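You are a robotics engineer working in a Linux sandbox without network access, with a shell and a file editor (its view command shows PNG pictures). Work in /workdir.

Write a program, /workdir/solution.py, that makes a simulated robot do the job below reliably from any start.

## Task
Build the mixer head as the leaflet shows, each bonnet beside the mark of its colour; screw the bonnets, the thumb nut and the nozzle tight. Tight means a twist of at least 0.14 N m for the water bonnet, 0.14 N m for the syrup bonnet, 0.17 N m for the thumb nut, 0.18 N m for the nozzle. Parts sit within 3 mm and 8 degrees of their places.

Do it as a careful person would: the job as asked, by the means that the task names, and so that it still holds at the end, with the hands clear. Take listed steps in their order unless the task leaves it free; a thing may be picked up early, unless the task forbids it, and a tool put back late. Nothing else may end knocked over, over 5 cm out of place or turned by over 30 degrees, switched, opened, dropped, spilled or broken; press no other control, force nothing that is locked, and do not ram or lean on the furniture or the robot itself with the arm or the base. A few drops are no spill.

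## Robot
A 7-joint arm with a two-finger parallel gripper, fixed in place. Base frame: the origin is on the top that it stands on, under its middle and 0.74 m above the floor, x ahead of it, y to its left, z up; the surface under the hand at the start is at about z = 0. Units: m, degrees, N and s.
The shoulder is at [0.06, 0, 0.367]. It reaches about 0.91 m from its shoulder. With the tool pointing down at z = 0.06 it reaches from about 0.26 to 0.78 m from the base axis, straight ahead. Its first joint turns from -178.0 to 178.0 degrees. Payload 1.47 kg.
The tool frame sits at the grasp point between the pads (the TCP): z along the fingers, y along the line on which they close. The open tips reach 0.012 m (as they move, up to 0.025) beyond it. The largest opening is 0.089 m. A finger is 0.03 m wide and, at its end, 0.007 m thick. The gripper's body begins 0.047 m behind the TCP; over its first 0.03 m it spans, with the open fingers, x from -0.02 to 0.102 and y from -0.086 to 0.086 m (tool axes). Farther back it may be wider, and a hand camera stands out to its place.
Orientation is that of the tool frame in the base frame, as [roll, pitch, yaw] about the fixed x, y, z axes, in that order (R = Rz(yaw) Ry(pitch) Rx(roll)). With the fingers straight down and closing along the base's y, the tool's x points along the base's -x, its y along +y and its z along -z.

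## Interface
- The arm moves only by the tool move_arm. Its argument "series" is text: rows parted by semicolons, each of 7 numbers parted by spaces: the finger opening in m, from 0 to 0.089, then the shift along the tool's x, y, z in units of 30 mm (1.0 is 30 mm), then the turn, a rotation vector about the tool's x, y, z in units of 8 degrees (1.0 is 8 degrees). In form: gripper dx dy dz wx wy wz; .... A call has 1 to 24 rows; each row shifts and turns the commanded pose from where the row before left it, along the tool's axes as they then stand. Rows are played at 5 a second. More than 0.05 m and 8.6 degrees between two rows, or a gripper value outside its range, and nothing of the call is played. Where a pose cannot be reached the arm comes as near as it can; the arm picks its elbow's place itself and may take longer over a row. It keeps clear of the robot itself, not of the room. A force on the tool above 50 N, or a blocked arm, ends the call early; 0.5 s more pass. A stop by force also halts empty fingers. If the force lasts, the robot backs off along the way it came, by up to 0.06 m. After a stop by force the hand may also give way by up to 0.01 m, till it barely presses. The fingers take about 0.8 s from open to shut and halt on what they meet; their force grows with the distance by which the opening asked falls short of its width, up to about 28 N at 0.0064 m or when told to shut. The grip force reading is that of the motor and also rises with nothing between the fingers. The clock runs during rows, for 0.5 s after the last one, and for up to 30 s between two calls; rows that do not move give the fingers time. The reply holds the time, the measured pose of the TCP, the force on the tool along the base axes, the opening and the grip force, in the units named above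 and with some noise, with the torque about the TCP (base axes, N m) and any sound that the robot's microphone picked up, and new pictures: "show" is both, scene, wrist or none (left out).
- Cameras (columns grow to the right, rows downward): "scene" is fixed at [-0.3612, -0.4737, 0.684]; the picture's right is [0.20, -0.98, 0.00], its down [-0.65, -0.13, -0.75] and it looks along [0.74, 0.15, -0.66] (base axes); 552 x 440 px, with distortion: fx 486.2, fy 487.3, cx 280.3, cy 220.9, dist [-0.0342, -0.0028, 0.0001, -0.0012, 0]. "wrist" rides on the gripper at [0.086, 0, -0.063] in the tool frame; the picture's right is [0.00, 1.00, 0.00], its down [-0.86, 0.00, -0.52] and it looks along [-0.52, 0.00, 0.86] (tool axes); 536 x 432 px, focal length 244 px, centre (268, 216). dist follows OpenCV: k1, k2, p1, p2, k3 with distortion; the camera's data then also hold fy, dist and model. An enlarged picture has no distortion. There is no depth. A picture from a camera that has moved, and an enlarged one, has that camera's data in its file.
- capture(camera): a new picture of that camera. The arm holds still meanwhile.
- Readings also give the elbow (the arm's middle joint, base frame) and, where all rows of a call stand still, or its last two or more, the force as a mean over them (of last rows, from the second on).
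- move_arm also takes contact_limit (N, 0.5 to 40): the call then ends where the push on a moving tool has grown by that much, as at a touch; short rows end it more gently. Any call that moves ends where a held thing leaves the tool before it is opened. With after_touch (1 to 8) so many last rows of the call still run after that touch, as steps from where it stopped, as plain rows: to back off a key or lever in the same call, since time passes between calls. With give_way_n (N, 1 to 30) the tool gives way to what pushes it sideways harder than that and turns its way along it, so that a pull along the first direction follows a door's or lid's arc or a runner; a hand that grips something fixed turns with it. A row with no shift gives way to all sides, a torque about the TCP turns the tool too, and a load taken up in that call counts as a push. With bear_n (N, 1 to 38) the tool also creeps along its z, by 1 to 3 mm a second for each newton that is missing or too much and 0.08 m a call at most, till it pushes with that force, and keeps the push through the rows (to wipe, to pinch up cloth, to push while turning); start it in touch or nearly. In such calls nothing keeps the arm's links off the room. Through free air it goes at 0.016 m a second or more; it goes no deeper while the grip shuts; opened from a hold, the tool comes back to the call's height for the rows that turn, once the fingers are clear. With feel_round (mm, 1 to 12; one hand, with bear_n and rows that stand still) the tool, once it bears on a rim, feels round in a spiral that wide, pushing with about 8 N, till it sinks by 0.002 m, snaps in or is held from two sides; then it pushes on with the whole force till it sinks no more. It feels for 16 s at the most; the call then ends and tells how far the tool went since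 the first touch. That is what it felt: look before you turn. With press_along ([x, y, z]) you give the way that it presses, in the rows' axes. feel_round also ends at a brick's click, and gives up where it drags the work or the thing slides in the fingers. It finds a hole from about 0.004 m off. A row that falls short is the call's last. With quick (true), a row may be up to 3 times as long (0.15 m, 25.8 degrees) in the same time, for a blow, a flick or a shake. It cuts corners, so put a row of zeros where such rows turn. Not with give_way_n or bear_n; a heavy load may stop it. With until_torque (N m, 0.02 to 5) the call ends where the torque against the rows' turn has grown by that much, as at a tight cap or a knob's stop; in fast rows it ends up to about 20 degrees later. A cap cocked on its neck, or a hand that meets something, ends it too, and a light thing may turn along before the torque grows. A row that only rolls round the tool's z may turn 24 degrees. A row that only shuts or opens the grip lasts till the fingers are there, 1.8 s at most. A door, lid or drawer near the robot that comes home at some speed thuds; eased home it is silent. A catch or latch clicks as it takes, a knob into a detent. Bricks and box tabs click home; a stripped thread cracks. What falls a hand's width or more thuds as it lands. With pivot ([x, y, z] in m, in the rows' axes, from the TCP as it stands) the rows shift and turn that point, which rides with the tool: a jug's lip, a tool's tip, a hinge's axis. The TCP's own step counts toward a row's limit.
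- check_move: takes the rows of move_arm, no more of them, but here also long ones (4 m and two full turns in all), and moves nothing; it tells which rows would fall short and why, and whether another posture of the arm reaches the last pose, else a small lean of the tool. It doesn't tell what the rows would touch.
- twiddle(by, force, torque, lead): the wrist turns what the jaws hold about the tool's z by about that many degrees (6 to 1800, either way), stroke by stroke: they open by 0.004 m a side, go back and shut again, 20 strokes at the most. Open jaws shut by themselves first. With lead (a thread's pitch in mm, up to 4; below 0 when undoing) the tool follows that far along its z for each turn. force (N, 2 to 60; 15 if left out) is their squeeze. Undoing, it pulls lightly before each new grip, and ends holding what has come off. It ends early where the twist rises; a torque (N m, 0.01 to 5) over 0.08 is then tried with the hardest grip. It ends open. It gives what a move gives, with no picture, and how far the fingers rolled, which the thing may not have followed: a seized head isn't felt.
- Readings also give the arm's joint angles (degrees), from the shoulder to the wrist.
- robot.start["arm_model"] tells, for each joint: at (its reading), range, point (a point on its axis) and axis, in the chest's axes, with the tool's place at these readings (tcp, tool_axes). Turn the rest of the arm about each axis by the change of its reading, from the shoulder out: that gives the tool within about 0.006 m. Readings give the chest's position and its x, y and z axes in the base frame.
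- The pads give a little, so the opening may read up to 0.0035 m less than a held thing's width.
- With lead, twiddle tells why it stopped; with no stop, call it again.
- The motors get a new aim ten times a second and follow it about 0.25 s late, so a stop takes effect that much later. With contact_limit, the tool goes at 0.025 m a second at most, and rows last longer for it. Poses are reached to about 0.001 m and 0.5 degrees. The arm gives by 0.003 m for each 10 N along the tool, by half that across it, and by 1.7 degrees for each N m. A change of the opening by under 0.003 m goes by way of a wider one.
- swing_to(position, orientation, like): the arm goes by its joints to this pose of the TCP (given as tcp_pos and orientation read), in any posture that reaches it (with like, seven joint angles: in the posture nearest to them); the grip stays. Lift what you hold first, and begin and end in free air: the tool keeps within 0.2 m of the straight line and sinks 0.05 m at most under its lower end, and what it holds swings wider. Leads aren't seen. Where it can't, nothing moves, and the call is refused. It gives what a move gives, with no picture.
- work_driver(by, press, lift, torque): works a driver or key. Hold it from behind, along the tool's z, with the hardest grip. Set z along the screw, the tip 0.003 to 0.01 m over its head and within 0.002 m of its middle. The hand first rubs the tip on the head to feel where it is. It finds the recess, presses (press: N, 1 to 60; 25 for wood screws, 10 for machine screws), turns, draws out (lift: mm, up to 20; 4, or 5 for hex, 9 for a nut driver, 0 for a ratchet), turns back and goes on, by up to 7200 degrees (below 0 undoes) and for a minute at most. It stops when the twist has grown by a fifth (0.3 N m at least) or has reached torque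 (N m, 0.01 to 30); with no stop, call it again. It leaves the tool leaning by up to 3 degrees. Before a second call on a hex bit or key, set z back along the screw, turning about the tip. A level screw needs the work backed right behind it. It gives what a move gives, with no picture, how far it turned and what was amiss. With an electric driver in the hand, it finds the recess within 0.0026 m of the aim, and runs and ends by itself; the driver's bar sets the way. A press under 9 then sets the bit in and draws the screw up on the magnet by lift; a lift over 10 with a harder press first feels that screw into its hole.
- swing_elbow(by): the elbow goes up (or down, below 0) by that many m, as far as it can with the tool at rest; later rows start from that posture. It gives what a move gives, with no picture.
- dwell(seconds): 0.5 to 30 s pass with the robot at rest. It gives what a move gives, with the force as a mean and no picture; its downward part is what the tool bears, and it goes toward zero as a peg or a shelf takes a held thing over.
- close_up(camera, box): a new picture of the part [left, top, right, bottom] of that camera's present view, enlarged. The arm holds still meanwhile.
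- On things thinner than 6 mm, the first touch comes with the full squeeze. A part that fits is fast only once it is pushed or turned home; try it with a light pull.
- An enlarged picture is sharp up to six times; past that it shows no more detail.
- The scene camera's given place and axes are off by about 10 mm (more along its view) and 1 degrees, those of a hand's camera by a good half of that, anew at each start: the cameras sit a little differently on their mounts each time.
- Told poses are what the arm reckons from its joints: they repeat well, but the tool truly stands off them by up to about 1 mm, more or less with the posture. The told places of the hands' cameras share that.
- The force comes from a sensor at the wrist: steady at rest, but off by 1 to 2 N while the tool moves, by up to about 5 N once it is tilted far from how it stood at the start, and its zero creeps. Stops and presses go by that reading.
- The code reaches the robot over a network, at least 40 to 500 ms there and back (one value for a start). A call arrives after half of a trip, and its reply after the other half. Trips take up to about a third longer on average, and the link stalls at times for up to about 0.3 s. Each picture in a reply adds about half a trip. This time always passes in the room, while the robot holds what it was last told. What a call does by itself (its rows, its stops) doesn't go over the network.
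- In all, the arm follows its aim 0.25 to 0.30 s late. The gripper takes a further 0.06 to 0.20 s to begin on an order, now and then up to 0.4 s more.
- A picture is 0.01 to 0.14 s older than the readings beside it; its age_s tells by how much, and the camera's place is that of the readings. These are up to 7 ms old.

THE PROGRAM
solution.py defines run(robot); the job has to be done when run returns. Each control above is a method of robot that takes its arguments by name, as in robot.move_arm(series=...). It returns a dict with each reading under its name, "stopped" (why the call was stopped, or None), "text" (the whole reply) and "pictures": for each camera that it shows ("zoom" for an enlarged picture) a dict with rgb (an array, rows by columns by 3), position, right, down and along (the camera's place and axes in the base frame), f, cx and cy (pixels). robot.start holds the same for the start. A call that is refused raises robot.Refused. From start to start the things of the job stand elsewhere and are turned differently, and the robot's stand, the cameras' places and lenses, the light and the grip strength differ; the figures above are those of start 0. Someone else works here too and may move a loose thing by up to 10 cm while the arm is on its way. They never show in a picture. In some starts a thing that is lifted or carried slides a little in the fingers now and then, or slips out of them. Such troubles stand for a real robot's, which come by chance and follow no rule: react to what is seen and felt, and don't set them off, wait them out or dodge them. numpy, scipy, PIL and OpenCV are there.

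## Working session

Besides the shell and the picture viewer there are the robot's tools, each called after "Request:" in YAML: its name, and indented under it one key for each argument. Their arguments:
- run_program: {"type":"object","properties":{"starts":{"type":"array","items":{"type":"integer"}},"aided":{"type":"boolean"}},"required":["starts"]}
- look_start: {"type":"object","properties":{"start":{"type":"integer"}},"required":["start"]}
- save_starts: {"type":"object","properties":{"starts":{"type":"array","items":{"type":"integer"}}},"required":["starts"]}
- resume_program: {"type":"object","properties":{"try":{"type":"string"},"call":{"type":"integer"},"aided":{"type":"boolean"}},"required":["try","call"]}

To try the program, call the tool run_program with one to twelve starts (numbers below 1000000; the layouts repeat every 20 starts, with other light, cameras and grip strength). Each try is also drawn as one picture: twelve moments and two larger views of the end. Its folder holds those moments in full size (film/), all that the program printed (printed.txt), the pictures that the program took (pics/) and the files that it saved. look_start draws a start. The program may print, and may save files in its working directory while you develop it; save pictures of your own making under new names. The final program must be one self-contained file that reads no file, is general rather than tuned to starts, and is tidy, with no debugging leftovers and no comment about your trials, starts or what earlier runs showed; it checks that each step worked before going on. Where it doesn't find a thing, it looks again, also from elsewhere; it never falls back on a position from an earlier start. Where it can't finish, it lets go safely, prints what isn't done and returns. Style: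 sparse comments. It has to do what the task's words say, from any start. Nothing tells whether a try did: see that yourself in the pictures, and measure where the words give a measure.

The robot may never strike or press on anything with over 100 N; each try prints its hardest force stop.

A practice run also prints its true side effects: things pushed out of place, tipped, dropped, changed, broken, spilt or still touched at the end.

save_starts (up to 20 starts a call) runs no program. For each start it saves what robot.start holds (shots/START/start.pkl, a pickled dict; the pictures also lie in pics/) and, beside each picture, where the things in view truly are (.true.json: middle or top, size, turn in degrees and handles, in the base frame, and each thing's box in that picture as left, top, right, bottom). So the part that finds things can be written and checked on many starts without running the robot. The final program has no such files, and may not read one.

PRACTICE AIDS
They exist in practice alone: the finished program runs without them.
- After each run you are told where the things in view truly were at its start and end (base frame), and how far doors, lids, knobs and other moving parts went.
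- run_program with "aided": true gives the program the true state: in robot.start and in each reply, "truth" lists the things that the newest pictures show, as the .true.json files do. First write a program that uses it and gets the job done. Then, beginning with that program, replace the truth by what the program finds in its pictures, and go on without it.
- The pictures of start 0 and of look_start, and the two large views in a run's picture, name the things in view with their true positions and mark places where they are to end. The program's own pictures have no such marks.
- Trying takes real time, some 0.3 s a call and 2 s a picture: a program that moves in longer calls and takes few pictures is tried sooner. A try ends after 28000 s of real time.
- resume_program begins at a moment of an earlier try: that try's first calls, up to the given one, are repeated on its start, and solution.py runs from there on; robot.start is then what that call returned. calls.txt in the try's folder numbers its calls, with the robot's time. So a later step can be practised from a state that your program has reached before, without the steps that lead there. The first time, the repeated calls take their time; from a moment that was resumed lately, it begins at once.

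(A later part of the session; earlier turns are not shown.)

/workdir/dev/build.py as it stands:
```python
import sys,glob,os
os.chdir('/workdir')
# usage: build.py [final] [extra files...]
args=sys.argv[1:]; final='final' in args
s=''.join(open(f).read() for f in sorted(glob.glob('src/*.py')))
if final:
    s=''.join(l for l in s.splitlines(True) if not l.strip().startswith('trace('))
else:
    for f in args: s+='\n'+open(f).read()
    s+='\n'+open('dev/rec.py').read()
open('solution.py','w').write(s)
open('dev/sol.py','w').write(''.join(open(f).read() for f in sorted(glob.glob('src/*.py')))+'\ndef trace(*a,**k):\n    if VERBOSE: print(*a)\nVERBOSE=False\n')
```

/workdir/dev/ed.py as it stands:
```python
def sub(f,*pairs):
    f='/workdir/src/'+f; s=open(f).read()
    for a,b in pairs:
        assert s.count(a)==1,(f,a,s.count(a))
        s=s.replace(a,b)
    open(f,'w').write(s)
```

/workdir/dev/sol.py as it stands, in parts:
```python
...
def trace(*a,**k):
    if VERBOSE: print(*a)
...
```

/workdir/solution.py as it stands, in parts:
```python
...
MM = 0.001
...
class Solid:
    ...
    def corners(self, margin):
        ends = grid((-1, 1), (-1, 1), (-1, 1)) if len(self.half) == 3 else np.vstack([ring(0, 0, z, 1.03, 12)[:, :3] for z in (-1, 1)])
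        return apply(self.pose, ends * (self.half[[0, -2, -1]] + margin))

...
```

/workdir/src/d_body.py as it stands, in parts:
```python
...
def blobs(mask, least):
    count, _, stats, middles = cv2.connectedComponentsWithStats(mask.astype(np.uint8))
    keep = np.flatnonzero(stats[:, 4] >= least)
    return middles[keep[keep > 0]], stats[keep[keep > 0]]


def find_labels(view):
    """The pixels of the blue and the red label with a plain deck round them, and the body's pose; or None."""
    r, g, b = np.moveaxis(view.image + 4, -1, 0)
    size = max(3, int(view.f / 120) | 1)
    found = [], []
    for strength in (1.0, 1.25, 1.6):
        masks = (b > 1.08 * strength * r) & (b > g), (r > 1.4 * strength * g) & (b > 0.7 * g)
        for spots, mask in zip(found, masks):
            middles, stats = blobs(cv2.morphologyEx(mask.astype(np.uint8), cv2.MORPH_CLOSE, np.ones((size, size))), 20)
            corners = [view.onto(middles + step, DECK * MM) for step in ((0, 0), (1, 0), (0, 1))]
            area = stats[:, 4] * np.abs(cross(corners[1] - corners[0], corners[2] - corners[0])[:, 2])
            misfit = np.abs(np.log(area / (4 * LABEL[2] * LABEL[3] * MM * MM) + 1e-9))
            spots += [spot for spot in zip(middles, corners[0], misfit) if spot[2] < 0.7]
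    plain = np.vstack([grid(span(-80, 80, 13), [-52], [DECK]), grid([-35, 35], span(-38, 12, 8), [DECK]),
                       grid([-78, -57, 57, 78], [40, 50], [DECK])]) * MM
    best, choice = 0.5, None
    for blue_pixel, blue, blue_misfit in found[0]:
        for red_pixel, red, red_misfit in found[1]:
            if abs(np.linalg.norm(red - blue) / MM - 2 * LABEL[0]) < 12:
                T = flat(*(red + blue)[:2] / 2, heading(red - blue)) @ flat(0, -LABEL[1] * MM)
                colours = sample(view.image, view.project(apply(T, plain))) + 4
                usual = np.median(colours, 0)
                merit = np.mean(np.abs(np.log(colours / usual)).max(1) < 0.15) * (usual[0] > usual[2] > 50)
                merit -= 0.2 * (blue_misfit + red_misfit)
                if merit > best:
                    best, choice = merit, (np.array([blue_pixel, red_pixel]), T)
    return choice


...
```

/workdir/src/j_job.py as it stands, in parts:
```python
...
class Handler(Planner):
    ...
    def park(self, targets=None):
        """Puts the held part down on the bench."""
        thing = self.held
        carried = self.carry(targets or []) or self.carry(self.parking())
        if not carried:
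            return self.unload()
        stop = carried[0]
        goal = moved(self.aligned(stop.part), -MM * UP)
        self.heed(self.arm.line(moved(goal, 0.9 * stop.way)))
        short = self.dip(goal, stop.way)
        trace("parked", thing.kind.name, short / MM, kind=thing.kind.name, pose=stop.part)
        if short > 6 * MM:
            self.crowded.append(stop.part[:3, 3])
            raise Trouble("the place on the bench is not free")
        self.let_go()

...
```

```bash
cd /workdir/dev && python3 - <<'EOF'
from ed import sub
sub('d_body.py',("count, _, stats, middles = cv2","_, _, stats, middles = cv2"),("            spots += [spot for spot in zip(middles, corners[0], misfit) if spot[2] < 0.7]","            spots.extend(spot for spot in zip(middles, corners[0], misfit) if spot[2] < 0.7)"))
sub('j_job.py',('''        """Puts the held part down on the bench."""
        thing = self.held
''','''        """Puts the held part down on the bench."""
'''),('trace("parked", thing.kind.name, short / MM, kind=thing.kind.name, pose=stop.part)','trace("parked", self.held.kind.name, short / MM, kind=self.held.kind.name, pose=stop.part)'))
EOF
cd /workdir && python3 dev/build.py final && python3 -m py_compile solution.py && python3 dev/lint.py && cp solution.py tmp/final_020.py; sed -n 700,1130p solution.py
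```

```text
unused arg eye curves 621
unused arg pose outline 662
unused arg eye outline 662
unused arg pose outline 676
unused arg eye outline 676
False False False 146

    x = np.zeros(6)
    for reach in reaches:
        T, seen = posed(x), []
        for view in views:
            pixel = view.pixel(pivot[:3, 3])
            curve = showing(shape, T, view, solids, max(3 * pixel, shape.radius / 10))
            if len(curve) and pixel > 0:
                width = max(1.5, round(2 * reach * MM / pixel) / 2)
                pixels, normals, weights = view.edges(*placed(T, curve), width)
                seen.append((view, curve[:, :3], pixels, normals, weights / width))
        if seen:
            x = solve(residuals, x, 0.25)
    return posed(x)


# ---------------------------------------------------------------- the parts and their seats

LEANS = (0, 15, -15, 30, -30, 45, -45, 60, -60, 75, -75, 90, -90, 110, -110, 125, -125, 140, -140)


class Hold:
    """A way to grip a part, in mm: the width between the pads, the points half-way between them that should lie
    on them, and what share of these is enough. The fingers close along the axes' y."""

    def __init__(self, width, band, enough, axes=np.eye(3), leans=LEANS):
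        self.width, self.band, self.enough, self.axes, self.leans = width * MM, band * MM, enough, axes, leans
        self.endwise = axes[1, 1] < 0.5


def holds_of(shape, bands):
    """The holds across a part, each between two heights and with its width there, and last the hold by its ends."""
    if isinstance(shape, Plate):
        (low, high, width), = bands
        return [Hold(width, grid(span(-34, 34, 2), [0], np.linspace(low, high, 9)), 0.35),
                Hold(2 * shape.hull[:, 0].max() / MM, grid([0], span(-8, 8, 2), np.linspace(low, high, 9)), 0.8, about("z", 90))]
    holds = [Hold(width, grid([0], [0], np.linspace(low, high, 21)), min(1.0, 20 / (high - low))) for low, high, width in bands]
    rim = ring(0, 0, shape.height / 2 / MM, 0.9 * shape.outer[[0, -1], 1].min() / MM, 24)[:, :3]
    return holds + [Hold(shape.height / MM, rim, 0.5, about("x", 90), (0,))]


class Kind:
    """A sort of part: its shape, where it is gripped (best first), the tilts at which it can rest,
    and its colour as log ratios of red and of blue to green."""

    def __init__(self, name, shape, bands, tilts, colour=(0, 0), count=1, two_way=False):
        self.name, self.shape, self.holds, self.tilts = name, shape, holds_of(shape, bands), tilts
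        self.colour, self.count, self.two_way = np.array(colour), count, two_way
        self.size = np.linalg.norm(shape.hull - shape.middle, axis=1).max()
        across = np.linspace(-shape.radius, shape.radius, 21)
        flesh = grid(across, across, np.linspace(0.05, 0.95, 7) * shape.height)
        flesh = flesh[shape.contains(flesh)]
        self.flesh = flesh[np.random.default_rng(0).permutation(len(flesh))[:40]]

    def rests(self):
        """The ways in which the part can be turned when at rest."""
        turns = []
        for tilt in self.tilts:
            headings = span(0, 170 if self.two_way else 350, 10) if tilt % 180 or isinstance(self.shape, Plate) else [0]
            turns += [about("z", way) @ about("y", tilt) for way in headings]
        return turns

    def depth(self, R):
        """How far the middle is above the lowest point."""
        return -((self.shape.hull - self.shape.middle) @ R[2]).min()


VALVE, LEAFLET = Valve(), Leaflet()
BLACK_BOARD = Board(100, 100, [(x, y, r) for x, r in ((-60, 9.8), (0, 6.3), (60, 8.3)) for y in (0, -50)])
GREY_BOARD = Board(110, 100, [(0, 55, 8.3)], [(-68, -55, 6, 33)] + [(x, -62, 4, 16) for x in (15, 45, 75)])
CAP = Round([(0, 15.9), (0.6, 16.5), (55.5, 16.5), (57, 15)], [(0, 13.65), (0.6, 13.05), (52, 13.05)],
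            [ring(0, 0, 30.5, 16.5, 20)] + [stroke((x, y, 33), (x, y, 52), 6) for x, y in ring(0, 0, 0, 16.5, 12)[:, :2]])
SLEEVE = Kind("sleeve", Round([(0, 8.4), (0.6, 9), (33.4, 9), (34, 8.4)], [(0, 6.7), (0.6, 6.1), (33.4, 6.1), (34, 6.7)]),
              [(0, 34, 18)], (0, 90), (0.02, -0.04), 2, True)
PISTON = Kind("piston", Round([(0, 4.35), (1.2, 5.55), (26, 5.55), (26, 7.5), (26.5, 8), (34.9, 8), (35.4, 7.5), (35.4, 3.6),
                               (42.2, 3.6), (43.4, 2.4)]), [(26, 35.4, 16), (2, 24, 11.1)], (0, 85), (0.44, 0.1), 2)
SPRING = Kind("spring", Round([(0, 7), (20, 7)], [(0, 5.5), (20, 5.5)], [ring(0, 0, z, 7, 16) for z in span(2.5, 17.5, 2.5)]),
              [(0, 20, 14)], (0, 90), count=2, two_way=True)
WATER = Kind("water bonnet", CAP, [(0, 56, 33)], (0, 90, 180), (-0.45, 0.52))
SYRUP = Kind("syrup bonnet", CAP, [(0, 56, 33)], (0, 90, 180), (1.14, 0.08))
COIL = Kind("coil", Round([(0, 15.35), (0.6, 15.95), (3.4, 15.95), (3.4, 15.45), (26.6, 15.45), (26.6, 15.95), (29.4, 15.95),
                           (30, 15.35)], [(0, 6.1), (0.6, 5.5), (29.4, 5.5), (30, 6.1)]), [(0, 30, 32)], (0, 90), (0.5, -0.35), 2, True)
YOKE = Kind("yoke", Plate(39.9, 11.85, 4, [(-24, 5.85), (0, 3.85), (24, 5.85)]), [(0, 4, 24)], (0,), two_way=True)
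NUT = Kind("thumb nut", Round([(0, 7.1), (0.6, 7.7), (5, 7.7), (5, 11.9), (5.6, 12.5), (15.4, 12.5), (16, 11.9)],
                              [(0, 3.9), (0.6, 3.3), (15.4, 3.3), (16, 3.9)]), [(5, 16, 24.5)], (0, 46, 90, 180), (0.25, -0.99))
SEAL = Kind("seal", Round([(0, 26.4), (0.6, 27), (4.4, 27), (5, 26.4)], [(0, 22), (5, 22)]), [(0, 5, 54)], (0,), (0.77, -0.41),
            two_way=True)
DIFFUSER = Kind("diffuser", Round([(0, 6.3), (1, 7.3), (11, 7.3), (11, 16), (12, 17), (19.8, 17), (20.8, 16), (20.8, 7),
                                   (40, 7), (42, 5.1)]), [(22, 40, 14), (12, 20, 34)], (0, 45, 90, 116))
NOZZLE = Kind("nozzle", Round([(0, 26.1), (16, 26.1), (17.8, 24.85), (39.5, 24.85), (68.1, 21), (70, 19.2)],
                              [(0, 22), (40, 22), (67.9, 17), (70, 19.2)]), [(18, 42, 52)], (0, 90, 180), (0.05, -0.09))
PLAIN = (YOKE, NOZZLE, SLEEVE, SPRING)
KINDS = (WATER, SYRUP, SEAL, NUT, PISTON, COIL, DIFFUSER) + PLAIN


class Thread:
    """The twist that makes it tight (N m); the foot's height where it starts, its pitch, and the finger tips' height above the foot (mm)."""

    def __init__(self, torque, start, pitch, tips):
        self.torque, self.start, self.pitch, self.tips = torque, start, pitch, tips


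class Seat:
    """Where a part goes: the height of its foot when home and when it first meets something, and how far it may drop (mm)."""

    def __init__(self, kind, place, home, entry, drop=0.0, thread=None):
        self.kind, self.place, self.home, self.entry, self.drop, self.thread = kind, place, home, entry, drop, thread
        self.rest = thread.start if thread else home
        self.thing, self.body, self.done = None, None, False

    def pose(self, height):
        return self.body @ frame(p=np.array([*self.place, height]) * MM)


def seats():
    """The steps of the leaflet, in their order."""
    sockets = [(s * SOCKET[0], SOCKET[1]) for s in (-1, 1)]
    stud = (0, POST[1])
    return [*[Seat(SLEEVE, place, 28, SOCKET_TOP, drop=5) for place in sockets],
            *[Seat(PISTON, place, 36, 62, drop=2) for place in sockets],
            *[Seat(SPRING, place, 71.3, 79.4) for place in sockets],
            *[Seat(kind, place, DECK, 91.4, thread=Thread(0.14, 45.2, 2, 30)) for kind, place in zip((WATER, SYRUP), sockets)],
            *[Seat(COIL, (s * POST[0], POST[1]), DECK, POST_TOP) for s in (-1, 1)],
            Seat(YOKE, stud, 70, STUD_TOP, drop=4),
            Seat(NUT, stud, 74, STUD_TOP, thread=Thread(0.17, 81.1, 1.25, 8.5)),
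            Seat(SEAL, BOSS, DECK, BOSS_TOP, drop=1.5),
            Seat(DIFFUSER, BOSS, DECK, BOSS_TOP),
            Seat(NOZZLE, BOSS, 45, 83, thread=Thread(0.18, 49, 2, 24))]


class Thing:
    def __init__(self, kind, pose, sure=False):
        self.kind, self.pose, self.sure, self.faint = kind, pose, sure, False
        self.hold, self.in_hand, self.fitted, self.failures, self.moves = kind.holds[0], None, False, 0, 0

    @property
    def middle(self):
        return apply(self.pose, self.kind.shape.middle)

    def solids(self):
        return self.kind.shape.solids(self.pose)

    def balls(self, pose):
        points = apply(pose, self.kind.shape.hull)
        return np.c_[points, np.zeros(len(points))]


def turned_over(shape, pose):
    return pose @ frame(about("x", 180), UP * shape.height)


def levelled(shape, pose):
    """The same pose of a round part, spun so that its y is level."""
    if isinstance(shape, Plate):
        return pose
    axis = pose[:3, 2]
    return frame(about("z", heading(axis)) @ about("y", angle(axis, UP)), pose[:3, 3])


# ---------------------------------------------------------------- finding things in pictures

GRAIN, FINE = 0.0007, 0.00035


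def blur(image, sigma):
    if sigma < 6:
        return cv2.GaussianBlur(image, (0, 0), sigma)
    small = cv2.resize(image, None, fx=0.25, fy=0.25, interpolation=cv2.INTER_AREA)
    return cv2.resize(cv2.GaussianBlur(small, (0, 0), sigma / 4), image.shape[1::-1])


def edge_flow(logs):
    """Edges as vectors at twice their angle, of about unit length where they are clear."""
    gx, gy = (cv2.Sobel(logs, -1, 1 - i, i) / 8 for i in (0, 1))
    xx, xy, yy = (gx * gx).sum(2), (gx * gy).sum(2), (gy * gy).sum(2)
    return np.dstack([xx - yy, 2 * xy]) / (xx + yy + max(0.022 ** 2, 6 * np.median(xx + yy)))[..., None]


def doubled(normals):
    return np.stack([normals[:, 0] ** 2 - normals[:, 1] ** 2, 2 * normals[:, 0] * normals[:, 1]], 1)


class Cues(Lens):
    """A view at a set grain, as maps of its edges and of where each sort of part may be; the screen may hide some of it."""

    def __init__(self, view, point, grain=GRAIN, screen=()):
        size = np.round(view.size * min(1, view.pixel(point) / grain)).astype(int)
        scale = size[0] / view.size[0]
        super().__init__(view.pose, view.f * scale, (view.middle + 0.5) * size / view.size - 0.5, size)
        rgb = blur(cv2.resize(view.rgb.astype(np.float32), size.tolist(), interpolation=cv2.INTER_AREA), 0.7)
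        self.view, self.grain, self.screen, self.maps, logs = view, grain, screen, {}, np.log(rgb + 8)
        self.flow = edge_flow(np.log(rgb + 20))
        self.busy, self.open = np.linalg.norm(self.flow, axis=2), np.pad(np.ones(size[::-1] - 4, np.uint8), 2)
        self.chroma = logs[..., ::2] - logs[..., 1:2] - np.float32([0.025, -0.065])
        self.dark = np.clip((np.percentile(logs[..., 1], 85) - logs.max(2) - 0.6) / 0.4, 0, 1)
        self.mask(view.hand)

    def tint(self, kind):
        strength = np.linalg.norm(kind.colour)
        way = kind.colour / strength if strength > 0.2 else np.array([0, 1])
        off = (self.chroma - kind.colour) @ np.array([way / max(0.33 * strength, 0.16), way[::-1] * [1, -1] / (0.1 + 0.07 * strength)]).T
        like = np.exp(-0.5 * (off ** 2).sum(2))
        if kind is COIL:
            return np.maximum(like, self.dark * np.exp(-0.5 * (self.chroma ** 2).sum(2) / 0.2 ** 2))
        if kind is SPRING:
            return like * blur(self.busy, 1.2 * GRAIN / self.grain)
        return like * (self.dark if kind is DIFFUSER else 1 - 0.7 * self.dark if kind in (SLEEVE, YOKE) else 1)

    def paint(self, corners, value):
        pixels = np.clip(self.project(corners), -9999, 9999)
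        cv2.fillConvexPoly(self.open, cv2.convexHull(np.round(pixels).astype(np.int32)), value)
        self.maps = {}

    def mask(self, solids):
        """Takes known things out of the picture; the plain top of a wide, low one stays in."""
        for solid in sorted(solids, key=lambda solid: solid.top):
            corners = solid.corners(1.5 * MM)
            if ((corners - self.eye) @ self.pose[:3, 2]).min() > 0:
                self.paint(corners, 0)
                if solid.top < 0.045 and solid.half[:2].min() > 0.05 and solid.half[0] < 0.12:
                    self.paint(apply(solid.pose, grid((-1, 1), (-1, 1), [1]) * (solid.half - [0.005, 0.005, 0])), 1)

    def layers(self, kind):
        if kind not in self.maps:
            self.maps = {kind: np.dstack([blur(self.flow, 0.6), self.tint(kind), self.open]).astype(np.float32) * self.open[..., None]}
        return self.maps[kind]

    def promise(self, kind):
        """A map that is high at the middle of such a part."""
        layers, size = self.layers(kind), np.clip(kind.shape.radius * 0.7, 0.006, 0.018) / GRAIN
        strength = np.linalg.norm(layers[..., :2], axis=2)
        flow, tint = blur(layers[..., :2] * strength[..., None], size), blur(layers[..., 2], 0.7 * size)
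        lumps = blur(strength ** 2, size) - np.linalg.norm(flow, axis=2)
        return lumps * tint * (1 if kind in PLAIN else np.maximum(tint - blur(tint, 2 * size), 0.05 * tint))

    def match(self, kind, R, middles):
        """For a part turned by R with its middle at each of the points, which are near one another: means of the
        edges along its outline and of its colour inside and outside, each with the share of it that is in view."""
        shape, centre = kind.shape, middles.mean(0)
        pose, layers = frame(R, centre - R @ shape.middle), self.layers(kind)
        points, tangents = placed(pose, shape.outline(pose, self.eye, max(shape.radius, shape.height / 2) / 5, True))
        pixels, normals = self.normals(points, tangents)
        border = cv2.convexHull(self.project(apply(pose, shape.hull)).astype(np.float32))[:, 0]
        border += 4 * GRAIN / self.grain * unit(border - border.mean(0))
        flesh = apply(pose, kind.flesh)
        groups = pixels, self.project(flesh), border
        group = np.repeat(np.arange(3), [len(members) for members in groups])
        share = np.eye(3)[group] / np.bincount(group, minlength=3).clip(1)
        share[:-len(border)] *= ~hidden(np.vstack([points, flesh]), self.eye, self.screen)[:, None]
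        weights = np.zeros((len(group), 4, 2, 3), np.float32)
        weights[:len(pixels), :2, 0, 0] = doubled(normals) * share[:len(pixels), :1]
        weights[:, 2, 0, 1:], weights[:, 3, 1] = share[:, 1:], share
        spots, shifts = (np.float32(p).view(np.complex64) for p in (np.vstack(groups), self.project(middles) - self.project(centre)))
        values = cv2.remap(layers, (spots.T + shifts)[..., None].view(np.float32), None, cv2.INTER_LINEAR)
        return (values.reshape(len(middles), -1) @ weights.reshape(-1, 6)).T.reshape(2, 3, -1)


def merit(kind, R, middles, cues):
    sums, shares = np.sum([cue.match(kind, R, middles) for cue in cues], 0)
    edges, inside, outside = (sums + [[0], [0], [0.15]]) / (shares + 0.15)
    if kind is SPRING:
        return 0.6 * edges + 0.6 * (inside - outside)
    return edges * np.minimum(inside + 0.4, 1) + (0.3 * (inside - outside) if kind not in PLAIN else 0)


def watchers(cues, point, radius, solids, least=0.5):
    """The views that show the place best."""
    box = point + grid((-radius, 0, radius), (-radius, 0, radius), [0])
    shares = np.array([cue.inside(cue.project(box)).mean() for cue in cues])
    for i in np.flatnonzero(shares > 0.5):
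        shares[i] -= hidden(box, cues[i].eye, [*solids, *cues[i].view.hand]).mean()
    return [cues[i] for i in np.argsort(-shares, kind="stable")[:3] if shares[i] > max(least, shares.max() - 0.25)]


def best_pose(kind, cues, options):
    """The best merit and pose among options, each a turn with points for the part's middle."""
    best = -np.inf, None
    for R, middles in options:
        merits = merit(kind, R, middles, cues)
        if merits.max() > best[0]:
            best = merits.max(), frame(R, middles[merits.argmax()] - R @ kind.shape.middle)
    return best


def climb(kind, cues, pose, axes, shifts, spins, scales=(1, 1, 0.5, 0.25)):
    """Searches round a pose in ever finer steps, by up to so many mm along and degrees about the axes."""
    for scale in scales:
        steps = grid(*[np.linspace(-d, d, 2 * int(np.ceil(d / 2)) + 1) * scale * MM for d in shifts])
        turns = turn(np.radians(grid(*[np.linspace(-w, w, 2 * int(np.ceil(w / 6)) + 1) * scale for w in spins])) @ axes.T)
        middles = apply(pose, kind.shape.middle) + steps @ axes.T
        score, pose = best_pose(kind, cues, [(R @ pose[:3, :3], middles) for R in turns])
    return score, pose


def slipped(kind, cues, pose, axes, pivot):
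    """The best merit and pose of a part that has swung about the axes' y and slid along their z; the less the likelier."""
    options, steps = [], grid([0], (-0.5, 0, 0.5), span(-2, 2, 0.5))
    for swing, rise in grid(np.r_[span(-45, 45, 3), span(-7.5, 7.5, 3)], span(-24, 12, 4)):
        R = turn(np.radians(swing) * axes[:, 1])
        middles = pivot + R @ (apply(pose, kind.shape.middle) - pivot) + (steps + UP * rise) @ axes.T * MM
        if kind is not YOKE or angle(R @ pose[:3, 2] * np.sign(pose[2, 2]), cues[0].eye - middles[0]) < 78:
            score, option = best_pose(kind, cues, [(R @ pose[:3, :3], middles)])
            options.append((score, 0.004 * abs(swing) + 0.008 * abs(rise), option))
    refined = [(score - doubt, option) for _, doubt, start in sorted(options, key=lambda entry: entry[1] - entry[0])[:5]
               for score, option in [climb(kind, cues, start, axes, (0.6, 0.3, 0.4), (0, 1, 0), (1, 0.5))]]
    return max(refined, key=lambda entry: entry[0], default=(0, pose))


def top_view(cues, body, height, xs, ys):
    """Edge flow and darkness of a level plane, on a grid in the body's frame."""
    def drawn(lens, image):
        lens_matrix = np.array([[lens.f, 0, lens.middle[0]], [0, lens.f, lens.middle[1]], [0, 0, 1]])
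        return cv2.warpPerspective(image, lens_matrix @ (inverse(lens.pose) @ plane)[:3], (3 * len(xs), 3 * len(ys)),
                                   flags=cv2.INTER_LINEAR | cv2.WARP_INVERSE_MAP, borderMode=cv2.BORDER_REPLICATE)

    plane = body @ np.array([[MM, 0, xs[0] - MM], [0, MM, ys[0] - MM], [0, 0, height], [0, 0, 1]])
    total, weight = 0, 0.3
    for cue in cues:
        flow = edge_flow(drawn(cue.view, np.log(cue.view.image + 20)))
        shown = drawn(cue, np.pad(np.ones(cue.size[::-1] - 6, np.float32), 3))[..., None]
        total, weight = total + shown * np.dstack([flow, drawn(cue, cue.dark)]), weight + shown
    return blur(cv2.resize((total / weight).astype(np.float32), (len(xs), len(ys)), interpolation=cv2.INTER_AREA), 0.7)


def find_flat(shape, cues, body, ys, yaws, darkness):
    """The pose of a board or of the leaflet, by its outline and by how much its darkness counts."""
    step = 3 * MM
    n = int(np.hypot(*shape.half) * MM / step) + 4
    xs, ys = np.arange(-0.45 - n * step, 0.45 + n * step, step), np.arange(ys[0] - n * step, ys[1] + n * step, step)
    plane = top_view(cues, body, shape.height, xs, ys)
    curve = shape.outline(np.eye(4), UP, step)
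    curve = curve[curve[:, 2] < shape.height + 2 * MM]
    face = grid(*[np.linspace(-0.8, 0.8, 9) * half * MM for half in shape.half], [0])
    best = -np.inf, None
    for yaw in yaws:
        points, tangents = placed(flat(0, 0, yaw), curve)
        stencil = np.zeros((2 * n + 1, 2 * n + 1, 3), np.float32)
        column, row = np.round(points[:, :2] / step).astype(int).T + n
        stencil[row, column, :2] = -doubled(tangents) / len(curve)
        column, row = np.round(apply(flat(0, 0, yaw), face)[:, :2] / step).astype(int).T + n
        stencil[row, column, 2] = darkness / len(face)
        _, score, _, (column, row) = cv2.minMaxLoc(cv2.matchTemplate(plane, stencil, cv2.TM_CCORR))
        if score > best[0]:
            best = score, body @ flat(xs[column + n], ys[row + n], yaw)
    views = [cue.view for cue in cues]
    return best[0], fit_pose(shape, best[1], views, body_solids(body), np.eye(3), (9, 9, 0.01, 0.01, 0.01, 3), (6, 4, 2.5, 1.5))


# ---------------------------------------------------------------- moving about and looking

OVERHEAD = 0.085
ALOFT = np.array([-15, 0, 130, 0, 65])
DETOURS = np.random.default_rng(0).normal(size=(200, 7)) * [30, 30, 20, 30, 20, 30, 0] * np.linspace(0.3, 1.3, 200)[:, None]


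class Cell:
    """The arm, its hand camera and what is known of the bench."""

    def __init__(self, robot):
        self.robot, self.arm = robot, Arm(robot)
        picture = robot.start["pictures"]["wrist"]
        self.native = Lens(inverse(self.arm.pose) @ camera_pose(picture), picture["f"],
                           (picture["cx"], picture["cy"]), picture["rgb"].shape[1::-1])
        self.mount, self.drift = np.eye(4), np.zeros(3)
        self.body, self.furniture, self.things, self.held, self.spoilt = None, [], [], None, []

    @property
    def seat(self):
        return self.native.pose @ self.mount

    def solids(self, but=()):
        loose = [solid for thing in self.things if thing is not self.held and thing not in but for solid in thing.solids()]
        return STAND + self.furniture + loose

    def balls(self):
        """The hand as it is now, with what it holds."""
        return np.vstack([hand_balls(self.arm.opening)] + [thing.balls(thing.in_hand) for thing in [self.held] if thing])

    def room(self, poses, balls, but=(), joints=None, limit=0.03):
        """How far the hand and the arm stay from everything at each pose."""
        points, solids = apply(poses, balls[:, :3]), self.solids(but)
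        least = np.minimum(clearance(points, balls[:, 3], solids, limit), (points[..., 2] - balls[:, 3]).min(1))
        if joints is not None:
            points = arm_balls(joints)
            least = np.minimum(least, np.minimum(clearance(points, 0.055, solids, limit), points[..., 2].min(1) - 0.055))
        return least

    def lowest(self, poses):
        balls = self.balls()
        return (apply(poses, balls[:, :3])[..., 2] - balls[:, 3]).min(-1)

    def mishaps(self, poses):
        """How often something has gone wrong with the hand at about these poses."""
        return sum((Rotation.from_matrix(pose[:3, :3].T @ poses[:, :3, :3]).magnitude() < 0.5) * (gap(poses, pose) < 0.075)
                   for pose in self.spoilt)

    def opens_out(self, poses, joints):
        room = self.room(poses, self.balls(), joints=joints)
        return room.min() >= min(room[0] - MM, 0.015)

    def raised(self, pose, height):
        """A pose at that height or above it with a free straight way to the given one, or None."""
        if pose[2, 3] > height - 0.01:
            return pose
        inward = unit((SHOULDER - pose[:3, 3]) * [1, 1, 0])
        for aside in (0, 0.03, -0.04, 0.07, -0.1):
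            way = UP * (height - pose[2, 3]) + inward * aside
            poses = np.array([moved(pose, step * way) for step in np.linspace(0, 1, 25)])
            joints, reached = posture(poses)
            if reached.all() and np.abs(np.diff(joints, axis=0)).max() < 8 and self.opens_out(poses, joints):
                return poses[-1]
        return None

    def lifted(self, joints, height):
        """A list with a posture, if there is one, that has the hand at that height and a free swing to the given one."""
        options = joints + grid([0], span(-36, 0, 3), [0], span(-30, 15, 3), [0], span(-20, 30, 5), [0])
        options = options[((options > np.minimum(JOINT_LOW, joints - 1)) & (options < np.maximum(JOINT_HIGH, joints + 1))).all(1)]
        poses, pose = forward(options)[0], forward(joints)[0][0]
        high = np.flatnonzero(poses[:, 2, 3] > height)
        cost = gap(poses[high], pose) + 0.002 * angle(poses[high, :3, 2], pose[:3, 2])
        for option in options[high[np.argsort(cost)[:200:5]]]:
            path = between(joints, option)
            if self.opens_out(forward(path)[0], path) and self.lowest(forward(path)[0]).argmin() == 0:
                return [option]
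        return []

    def rise(self, height):
        """Lifts the hand, in a straight line where it can."""
        pose = self.raised(self.arm.aim, height)
        if pose is None:
            for joints in self.lifted(self.arm.joints, height):
```

Request:
run_program:
  starts: [1000,1001,1002,1003,1004,1005,1006,1007,1008,1009]
  aided: false

```text
start 1000: the program ran to its end; ended at 1228 s after 659 calls; force stops 0; side effects: none; picture: runs/020_start1000/film.png
truly, at the start (base frame, m): ceramic sleeve middle [0.3, -0.399, 0.017], turned -120.0 degrees; flow piston middle [-0.015, -0.267, 0.022], turned 167.0 degrees; spring middle [0.268, -0.343, 0.01], turned 169.0 degrees; solenoid coil middle [0.694, -0.17, 0.027], turned 19.0 degrees; ceramic sleeve middle [0.177, -0.418, 0.017], turned 133.0 degrees; flow piston middle [-0.032, -0.227, 0.022], turned -83.0 degrees; spring middle [0.358, -0.061, 0.01], turned 5.0 degrees; solenoid coil middle [0.578, -0.415, 0.015], turned -34.0 degrees; coil yoke middle [0.683, -0.234, 0.022], turned 18.0 degrees; nozzle seal middle [0.574, -0.263, 0.023], turned 18.0 degrees; diffuser middle [0.743, -0.41, 0.021], turned 28.0 degrees; water bonnet middle [0.148, -0.338, 0.041], turned -102.0 degrees; syrup bonnet middle [0.275, -0.213, 0.017], turned -146.0 degrees; thumb nut middle [0.63, -0.418, 0.008], turned -43.0 degrees; nozzle middle [0.334, -0.156, 0.035], turned -62.0 degrees; mixer head leaflet middle [0.385, 0.101, 0.133], turned 3.0 degrees
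truly, at the end (base frame, m): solenoid coil middle [0.425, -0.215, 0.055], turned 6.0 degrees; solenoid coil middle [0.376, -0.215, 0.055], turned -28.0 degrees; coil yoke middle [0.401, -0.215, 0.072], turned -180.0 degrees; nozzle seal middle [0.4, -0.279, 0.043], turned 10.0 degrees; diffuser middle [0.4, -0.279, 0.061], turned 31.0 degrees; water bonnet middle [0.334, -0.275, 0.069], turned -63.0 degrees; syrup bonnet middle [0.466, -0.275, 0.069], turned -11.0 degrees; thumb nut middle [0.4, -0.215, 0.082], turned -74.0 degrees; nozzle middle [0.4, -0.279, 0.08], turned -40.0 degrees; nozzle parts board middle [0.622, -0.189, 0.01], turned 19.0 degrees; regulator parts board middle [0.13, -0.275, 0.006], turned 0.0 degrees; mixer head leaflet middle [0.385, 0.101, 0.133], turned 3.0 degrees
At the piston: the arm was stopped: the held thing left the tool; the commanded pose is now the measured one
The mixer head is built and tight.

start 1001: the program ran to its end; ended at 1128 s after 566 calls; force stops 0; side effects: none; picture: runs/020_start1001/film.png
truly, at the start (base frame, m): ceramic sleeve middle [0.288, -0.238, 0.017], turned 168.0 degrees; flow piston middle [0.181, 0.102, 0.022], turned 11.0 degrees; spring middle [0.341, 0.308, 0.01], turned -101.0 degrees; solenoid coil middle [0.622, 0.098, 0.015], turned 142.0 degrees; ceramic sleeve middle [0.34, -0.18, 0.017], turned 104.0 degrees; flow piston middle [0.17, -0.155, 0.022], turned 158.0 degrees; spring middle [0.296, 0.196, 0.01], turned 159.0 degrees; solenoid coil middle [0.636, 0.455, 0.027], turned 47.0 degrees; coil yoke middle [0.698, 0.438, 0.022], turned 47.0 degrees; nozzle seal middle [0.615, 0.361, 0.023], turned 47.0 degrees; diffuser middle [0.7, 0.184,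 0.021], turned 164.0 degrees; water bonnet middle [0.322, -0.088, 0.041], turned -30.0 degrees; syrup bonnet middle [0.344, 0.043, 0.029], turned 138.0 degrees; thumb nut middle [0.63, 0.544, 0.02], turned 137.0 degrees; nozzle middle [0.523, 0.101, 0.035], turned -174.0 degrees; regulator parts board middle [0.286, -0.032, 0.006], turned 45.0 degrees
truly, at the end (base frame, m): solenoid coil middle [0.418, 0.185, 0.055], turned 165.0 degrees; solenoid coil middle [0.452, 0.219, 0.055], turned 71.0 degrees; coil yoke middle [0.435, 0.202, 0.072], turned 45.0 degrees; nozzle seal middle [0.48, 0.156, 0.043], turned 48.0 degrees; diffuser middle [0.481, 0.156, 0.061], turned 166.0 degrees; water bonnet middle [0.431, 0.112, 0.069], turned 21.0 degrees; syrup bonnet middle [0.524, 0.206, 0.069], turned 142.0 degrees; thumb nut middle [0.435, 0.202, 0.082], turned 106.0 degrees; nozzle middle [0.48, 0.156, 0.08], turned -144.0 degrees; regulator parts board middle [0.286, -0.032, 0.006], turned 45.0 degrees; mixer head leaflet middle [0.231, 0.445, 0.133], turned 51.0 degrees; nozzle parts board middle [0.622, 0.448, 0.01], turned 47.0 degrees
The mixer head is built and tight.

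start 1002: the program ran to its end; ended at 977 s after 613 calls; force stops 0; side effects: mh nut on the floor; picture: runs/020_start1002/film.png
truly, at the start (base frame, m): ceramic sleeve middle [0.129, -0.638, 0.017], turned -120.0 degrees; flow piston middle [0.415, -0.432, 0.022], turned -162.0 degrees; spring middle [0.195, -0.258, 0.01], turned 92.0 degrees; solenoid coil middle [0.415, -0.174, 0.015], turned 25.0 degrees; ceramic sleeve middle [0.416, -0.585, 0.017], turned -141.0 degrees; flow piston middle [0.411, -0.657, 0.022], turned 118.0 degrees; spring middle [0.371, -0.449, 0.01], turned -5.0 degrees; solenoid coil middle [0.131, -0.278, 0.015], turned -147.0 degrees; coil yoke middle [0.326, -0.067, 0.022], turned 94.0 degrees; nozzle seal middle [0.327, -0.181, 0.023], turned 94.0 degrees; diffuser middle [0.157, -0.39, 0.021], turned -66.0 degrees; water bonnet middle [0.13, -0.705, 0.029], turned -84.0 degrees; syrup bonnet middle [0.156, -0.548, 0.017], turned 42.0 degrees; thumb nut middle [0.217, 0.044, 0.008], turned -139.0 degrees; nozzle middle [0.42, -0.042, 0.035], turned -7.0 degrees; nozzle parts board middle [0.268, -0.117, 0.01], turned 94.0 degrees
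truly, at the end (base frame, m): solenoid coil middle [0.215, -0.377, 0.055], turned -17.0 degrees; solenoid coil middle [0.214, -0.425, 0.055], turned -136.0 degrees; coil yoke middle [0.214, -0.401, 0.072], turned 90.0 degrees; nozzle seal middle [0.327, -0.181, 0.023], turned 94.0 degrees; diffuser middle [0.157, -0.39, 0.021], turned -66.0 degrees; water bonnet middle [0.275, -0.466, 0.069], turned -51.0 degrees; syrup bonnet middle [0.275, -0.334, 0.069], turned 121.0 degrees; nozzle middle [0.42, -0.041, 0.035], turned -7.0 degrees; mixer head leaflet middle [-0.056, -0.51, 0.133], turned 75.0 degrees; regulator parts board middle [0.275, -0.67, 0.006], turned 90.0 degrees; nozzle parts board middle [0.268, -0.117, 0.01], turned 94.0 degrees
At the sleeve: the fingers did not close on the sleeve as they should
At the coil: the arm was stopped: the held thing left the tool; the commanded pose is now the measured one
At the thumb nut: the arm was stopped: the held thing left the tool; the commanded pose is now the measured one
Stopped: no thumb nut was found
Not done: thumb nut, seal, diffuser, nozzle

start 1003: the program ran to its end; ended at 1227 s after 563 calls; force stops 0; side effects: none; picture: runs/020_start1003/film.png
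truly, at the start (base frame, m): ceramic sleeve middle [0.422, -0.31, 0.017], turned 59.0 degrees; flow piston middle [0.323, -0.446, 0.022], turned 50.0 degrees; spring middle [0.085, -0.573, 0.01], turned -125.0 degrees; solenoid coil middle [0.424, -0.204, 0.015], turned -145.0 degrees; ceramic sleeve middle [0.213, -0.42, 0.017], turned -32.0 degrees; flow piston middle [0.369, -0.226, 0.022], turned 101.0 degrees; spring middle [0.085, -0.325, 0.01], turned -151.0 degrees; solenoid coil middle [0.12, -0.181, 0.015], turned -116.0 degrees; coil yoke middle [0.321, 0.054, 0.022], turned 90.0 degrees; nozzle seal middle [0.314, -0.059, 0.023], turned 90.0 degrees; diffuser middle [0.204, 0.008, 0.025], turned 90.0 degrees; water bonnet middle [0.196, -0.729, 0.029], turned 22.0 degrees; syrup bonnet middle [0.131, -0.57, 0.029], turned -97.0 degrees; thumb nut middle [0.414, 0.029, 0.008], turned -113.0 degrees; nozzle middle [0.345, -0.318, 0.038], turned -103.0 degrees; regulator parts board middle [0.279, -0.61, 0.006], turned 91.0 degrees
truly, at the end (base frame, m): solenoid coil middle [0.215, -0.276, 0.055], turned 163.0 degrees; solenoid coil middle [0.215, -0.324, 0.055], turned -115.0 degrees; coil yoke middle [0.215, -0.3, 0.072], turned -90.0 degrees; nozzle seal middle [0.279, -0.299, 0.043], turned 49.0 degrees; diffuser middle [0.279, -0.3, 0.061], turned 28.0 degrees; water bonnet middle [0.275, -0.366, 0.069], turned -69.0 degrees; syrup bonnet middle [0.275, -0.234, 0.069], turned -71.0 degrees; thumb nut middle [0.215, -0.3, 0.082], turned 156.0 degrees; nozzle middle [0.279, -0.3, 0.08], turned -169.0 degrees; mixer head leaflet middle [-0.081, -0.363, 0.133], turned 90.0 degrees; nozzle parts board middle [0.259, 0.009, 0.01], turned 90.0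 degrees; regulator parts board middle [0.279, -0.61, 0.006], turned 91.0 degrees
The mixer head is built and tight.

start 1004: the program ran to its end; ended at 1330 s after 583 calls; force stops 0; side effects: none; picture: runs/020_start1004/film.png
truly, at the start (base frame, m): ceramic sleeve middle [0.324, -0.225, 0.017], turned -2.0 degrees; flow piston middle [0.366, -0.263, 0.022], turned 140.0 degrees; spring middle [0.339, -0.297, 0.007], turned 141.0 degrees; solenoid coil middle [0.58, -0.646, 0.027], turned -39.0 degrees; ceramic sleeve middle [-0.031, -0.197, 0.017], turned -43.0 degrees; flow piston middle [0.279, -0.161, 0.022], turned -139.0 degrees; spring middle [0.379, -0.524, 0.01], turned -74.0 degrees; solenoid coil middle [0.534, -0.608, 0.027], turned -39.0 degrees; coil yoke middle [0.521, -0.671, 0.022], turned -39.0 degrees; nozzle seal middle [0.438, -0.594, 0.023], turned -39.0 degrees; diffuser middle [0.297, -0.554, 0.021], turned 17.0 degrees; water bonnet middle [0.212, -0.215, 0.041], turned -79.0 degrees; syrup bonnet middle [0.143, -0.334, 0.041], turned -146.0 degrees; thumb nut middle [0.45, -0.361, 0.008], turned -24.0 degrees; nozzle middle [0.254, -0.479, 0.035], turned 103.0 degrees; mixer head leaflet middle [0.595, -0.252, 0.133], turned -35.0 degrees
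truly, at the end (base frame, m): solenoid coil middle [0.36, -0.382, 0.055], turned -47.0 degrees; solenoid coil middle [0.326, -0.348, 0.055], turned -1.0 degrees; coil yoke middle [0.343, -0.365, 0.072], turned 135.0 degrees; nozzle seal middle [0.297, -0.41, 0.043], turned -17.0 degrees; diffuser middle [0.298, -0.41, 0.061], turned 27.0 degrees; water bonnet middle [0.254, -0.36, 0.069], turned -84.0 degrees; syrup bonnet middle [0.347, -0.453, 0.069], turned -132.0 degrees; thumb nut middle [0.343, -0.364, 0.082], turned -55.0 degrees; nozzle middle [0.298, -0.409, 0.08], turned 133.0 degrees; regulator parts board middle [0.121, -0.236, 0.006], turned -41.0 degrees; mixer head leaflet middle [0.595, -0.252, 0.133], turned -35.0 degrees; nozzle parts board middle [0.525, -0.595, 0.01], turned -39.0 degrees
The mixer head is built and tight.

start 1005: the program ran to its end; ended at 1532 s after 739 calls; force stops 0; side effects: none; picture: runs/020_start1005/film.png
truly, at the start (base frame, m): ceramic sleeve middle [0.41, -0.551, 0.017], turned 111.0 degrees; flow piston middle [0.421, -0.498, 0.022], turned -114.0 degrees; spring middle [0.203, -0.42, 0.01], turned 174.0 degrees; solenoid coil middle [0.465, -0.123, 0.015], turned 161.0 degrees; ceramic sleeve middle [0.216, -0.483, 0.009], turned -89.0 degrees; flow piston middle [0.292, -0.544, 0.007], turned -159.0 degrees; spring middle [0.2, -0.731, 0.01], turned 170.0 degrees; solenoid coil middle [0.294, -0.121, 0.027], turned 64.0 degrees; coil yoke middle [0.358, -0.119, 0.022], turned 64.0 degrees; nozzle seal middle [0.302, -0.218, 0.023], turned 64.0 degrees; diffuser middle [0.463, -0.261, 0.021], turned 134.0 degrees; water bonnet middle [0.188, -0.619, 0.029], turned -175.0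 degrees; syrup bonnet middle [0.255, -0.593, 0.041], turned -41.0 degrees; thumb nut middle [0.261, -0.039, 0.02], turned 154.0 degrees; nozzle middle [0.479, -0.393, 0.035], turned 140.0 degrees; mixer head leaflet middle [-0.014, -0.487, 0.133], turned 101.0 degrees
truly, at the end (base frame, m): solenoid coil middle [0.265, -0.376, 0.055], turned 92.0 degrees; solenoid coil middle [0.265, -0.424, 0.055], turned 29.0 degrees; coil yoke middle [0.265, -0.401, 0.072], turned -90.0 degrees; nozzle seal middle [0.329, -0.4, 0.043], turned -38.0 degrees; diffuser middle [0.328, -0.4, 0.061], turned 126.0 degrees; water bonnet middle [0.325, -0.466, 0.069], turned -148.0 degrees; syrup bonnet middle [0.325, -0.334, 0.069], turned -10.0 degrees; thumb nut middle [0.265, -0.4, 0.082], turned 86.0 degrees; nozzle middle [0.329, -0.4, 0.08], turned 108.0 degrees; mixer head leaflet middle [-0.014, -0.487, 0.133], turned 101.0 degrees; regulator parts board middle [0.336, -0.688, 0.006], turned 90.0 degrees; nozzle parts board middle [0.282, -0.132, 0.01], turned 64.0 degrees
At the sleeve: the fingers did not close on the sleeve as they should
At the piston: the hand met something on its way to the piston
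At the coil: the arm was stopped: stopped in row 10: the held thing left the tool; the commanded pose is now the measured one
At the thumb nut: the arm was stopped: the held thing left the tool; the commanded pose is now the measured one
The mixer head is built and tight.

start 1006: the program ran to its end; ended at 1281 s after 601 calls; force stops 0; side effects: none; picture: runs/020_start1006/film.png
truly, at the start (base frame, m): ceramic sleeve middle [0.362, 0.133, 0.017], turned 138.0 degrees; flow piston middle [0.244, 0.189, 0.022], turned 27.0 degrees; spring middle [0.62, 0.181, 0.01], turned -135.0 degrees; solenoid coil middle [0.884, 0.075, 0.027], turned 8.0 degrees; ceramic sleeve middle [0.448, 0.241, 0.017], turned -62.0 degrees; flow piston middle [0.204, -0.118, 0.022], turned 100.0 degrees; spring middle [0.565, -0.075, 0.01], turned -126.0 degrees; solenoid coil middle [0.482, -0.087, 0.015], turned -55.0 degrees; coil yoke middle [0.862, 0.014, 0.022], turned 8.0 degrees; nozzle seal middle [0.749, 0.005, 0.023], turned 8.0 degrees; diffuser middle [0.513, 0.173, 0.021], turned -7.0 degrees; water bonnet middle [0.362, -0.065, 0.029], turned 167.0 degrees; syrup bonnet middle [0.353, 0.085, 0.023], turned -136.0 degrees; thumb nut middle [0.547, -0.045, 0.012], turned -26.0 degrees; nozzle middle [0.734, 0.109, 0.047], turned 98.0 degrees
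truly, at the end (base frame, m): solenoid coil middle [0.524, 0.085, 0.055], turned -17.0 degrees; solenoid coil middle [0.476, 0.086, 0.055], turned -34.0 degrees; coil yoke middle [0.5, 0.085, 0.072], turned 0.0 degrees; nozzle seal middle [0.5, 0.021, 0.043], turned 83.0 degrees; diffuser middle [0.5, 0.022, 0.061], turned -34.0 degrees; water bonnet middle [0.434, 0.025, 0.069], turned 180.0 degrees; syrup bonnet middle [0.566, 0.025, 0.069], turned 167.0 degrees; thumb nut middle [0.5, 0.085, 0.082], turned -177.0 degrees; nozzle middle [0.5, 0.021, 0.08], turned 84.0 degrees; mixer head leaflet middle [0.413, 0.372, 0.133], turned 1.0 degrees; regulator parts board middle [0.23, 0.025, 0.006], turned 0.0 degrees; nozzle parts board middle [0.809, 0.069, 0.01], turned 8.0 degrees
At the spring: the spring is not where it was
The mixer head is built and tight.

start 1007: the program ran to its end; ended at 1225 s after 598 calls; force stops 0; side effects: none; picture: runs/020_start1007/film.png
truly, at the start (base frame, m): ceramic sleeve middle [0.101, -0.196, 0.017], turned 110.0 degrees; flow piston middle [0.527, -0.353, 0.022], turned 109.0 degrees; spring middle [0.445, -0.376, 0.01], turned -127.0 degrees; solenoid coil middle [0.868, -0.213, 0.027], turned -5.0 degrees; ceramic sleeve middle [0.444, -0.089, 0.017], turned -133.0 degrees; flow piston middle [0.306, -0.366, 0.022], turned 10.0 degrees; spring middle [0.184, -0.336, 0.01], turned -158.0 degrees; solenoid coil middle [0.537, -0.107, 0.015], turned 112.0 degrees; coil yoke middle [0.833, -0.267, 0.022], turned -5.0 degrees; nozzle seal middle [0.721, -0.251, 0.023], turned -5.0 degrees; diffuser middle [0.607, -0.343, 0.021], turned 103.0 degrees; syrup bonnet middle [0.29, -0.147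, 0.041], turned -55.0 degrees; thumb nut middle [0.873, -0.148, 0.02], turned 85.0 degrees; nozzle middle [0.452, -0.293, 0.038], turned 114.0 degrees; regulator parts board middle [0.294, -0.195, 0.006], turned 1.0 degrees
truly, at the end (base frame, m): solenoid coil middle [0.575, -0.165, 0.055], turned -8.0 degrees; solenoid coil middle [0.527, -0.165, 0.055], turned 143.0 degrees; coil yoke middle [0.55, -0.165, 0.072], turned 0.0 degrees; nozzle seal middle [0.55, -0.229, 0.043], turned 30.0 degrees; diffuser middle [0.55, -0.229, 0.061], turned 106.0 degrees; water bonnet middle [0.484, -0.225, 0.069], turned 45.0 degrees; syrup bonnet middle [0.616, -0.225, 0.069], turned -22.0 degrees; thumb nut middle [0.55, -0.165, 0.082], turned 40.0 degrees; nozzle middle [0.55, -0.229, 0.08], turned 158.0 degrees; nozzle parts board middle [0.793, -0.202, 0.01], turned -5.0 degrees; mixer head leaflet middle [0.683, 0.088, 0.133], turned -15.0 degrees; regulator parts board middle [0.294, -0.195, 0.006], turned 1.0 degrees
The mixer head is built and tight.

start 1008: the program ran to its end; ended at 1335 s after 580 calls; force stops 0; side effects: none; picture: runs/020_start1008/film.png
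truly, at the start (base frame, m): ceramic sleeve middle [0.631, -0.103, 0.017], turned -53.0 degrees; flow piston middle [0.571, -0.212, 0.022], turned -52.0 degrees; spring middle [0.612, -0.062, 0.01], turned 163.0 degrees; solenoid coil middle [0.217, 0.198, 0.027], turned 116.0 degrees; ceramic sleeve middle [0.548, 0.052, 0.017], turned 32.0 degrees; flow piston middle [0.539, -0.051, 0.022], turned 114.0 degrees; spring middle [0.546, -0.236, 0.01], turned -74.0 degrees; solenoid coil middle [0.243, 0.144, 0.027], turned 116.0 degrees; coil yoke middle [0.281, 0.195, 0.022], turned 116.0 degrees; nozzle seal middle [0.324, 0.09, 0.023], turned 116.0 degrees; diffuser middle [0.195, 0.104, 0.025], turned 116.0 degrees; water bonnet middle [0.662, -0.4, 0.041], turned -50.0 degrees; syrup bonnet middle [0.578, -0.404, 0.016], turned -42.0 degrees; thumb nut middle [0.158, 0.17, 0.02], turned -154.0 degrees; nozzle middle [0.308, -0.123, 0.035], turned 119.0 degrees; nozzle parts board middle [0.245, 0.128, 0.01], turned 116.0 degrees
truly, at the end (base frame, m): solenoid coil middle [0.419, -0.114, 0.055], turned 31.0 degrees; solenoid coil middle [0.452, -0.148, 0.055], turned 61.0 degrees; coil yoke middle [0.436, -0.131, 0.072], turned -45.0 degrees; nozzle seal middle [0.48, -0.085, 0.043], turned 82.0 degrees; diffuser middle [0.481, -0.086, 0.061], turned 60.0 degrees; water bonnet middle [0.524, -0.135, 0.069], turned -27.0 degrees; syrup bonnet middle [0.431, -0.042, 0.069], turned -127.0 degrees; thumb nut middle [0.435, -0.131, 0.082], turned 152.0 degrees; nozzle middle [0.48, -0.085, 0.08], turned 114.0 degrees; mixer head leaflet middle [0.338, -0.393, 0.133], turned 142.0 degrees; regulator parts board middle [0.7, -0.313, 0.006], turned 139.0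 degrees; nozzle parts board middle [0.245, 0.128, 0.01], turned 116.0 degrees
The mixer head is built and tight.

start 1009: the program ran to its end; ended at 1141 s after 616 calls; force stops 0; side effects: none; picture: runs/020_start1009/film.png
truly, at the start (base frame, m): ceramic sleeve middle [0.037, -0.316, 0.017], turned -43.0 degrees; flow piston middle [0.149, -0.033, 0.022], turned 39.0 degrees; spring middle [0.536, -0.33, 0.01], turned -57.0 degrees; solenoid coil middle [0.834, -0.122, 0.027], turned 11.0 degrees; ceramic sleeve middle [0.46, -0.051, 0.017], turned -93.0 degrees; flow piston middle [0.417, -0.082, 0.022], turned -155.0 degrees; spring middle [0.286, -0.37, 0.01], turned 16.0 degrees; solenoid coil middle [0.504, -0.119, 0.015], turned 86.0 degrees; coil yoke middle [0.815, -0.183, 0.022], turned 11.0 degrees; nozzle seal middle [0.702, -0.197, 0.023], turned 11.0 degrees; diffuser middle [0.591, -0.268, 0.021], turned -127.0 degrees; water bonnet middle [0.318, -0.323, 0.017], turned 103.0 degrees; syrup bonnet middle [0.311, -0.16, 0.017], turned 25.0 degrees; thumb nut middle [0.822, -0.058, 0.02], turned 101.0 degrees; nozzle middle [0.712, -0.38, 0.035], turned 51.0 degrees; regulator parts board middle [0.18, -0.225, 0.006], turned 0.0 degrees
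truly, at the end (base frame, m): solenoid coil middle [0.475, -0.165, 0.055], turned 8.0 degrees; solenoid coil middle [0.427, -0.165, 0.055], turned -33.0 degrees; coil yoke middle [0.45, -0.164, 0.072], turned 0.0 degrees; nozzle seal middle [0.45, -0.228, 0.043], turned 25.0 degrees; diffuser middle [0.45, -0.229, 0.061], turned -130.0 degrees; water bonnet middle [0.384, -0.225, 0.069], turned -62.0 degrees; syrup bonnet middle [0.516, -0.225, 0.069], turned 126.0 degrees; thumb nut middle [0.45, -0.165, 0.082], turned 167.0 degrees; nozzle middle [0.45, -0.229, 0.08], turned -80.0 degrees; mixer head leaflet middle [0.479, 0.141, 0.133], turned -7.0 degrees; regulator parts board middle [0.18, -0.225, 0.006], turned 0.0 degrees; nozzle parts board middle [0.759, -0.131, 0.01], turned 11.0 degrees
At the sleeve: the fingers did not close on the sleeve as they should
At the syrup bonnet: the arm was stopped: the held thing left the tool; the commanded pose is now the measured one
The mixer head is built and tight.
```

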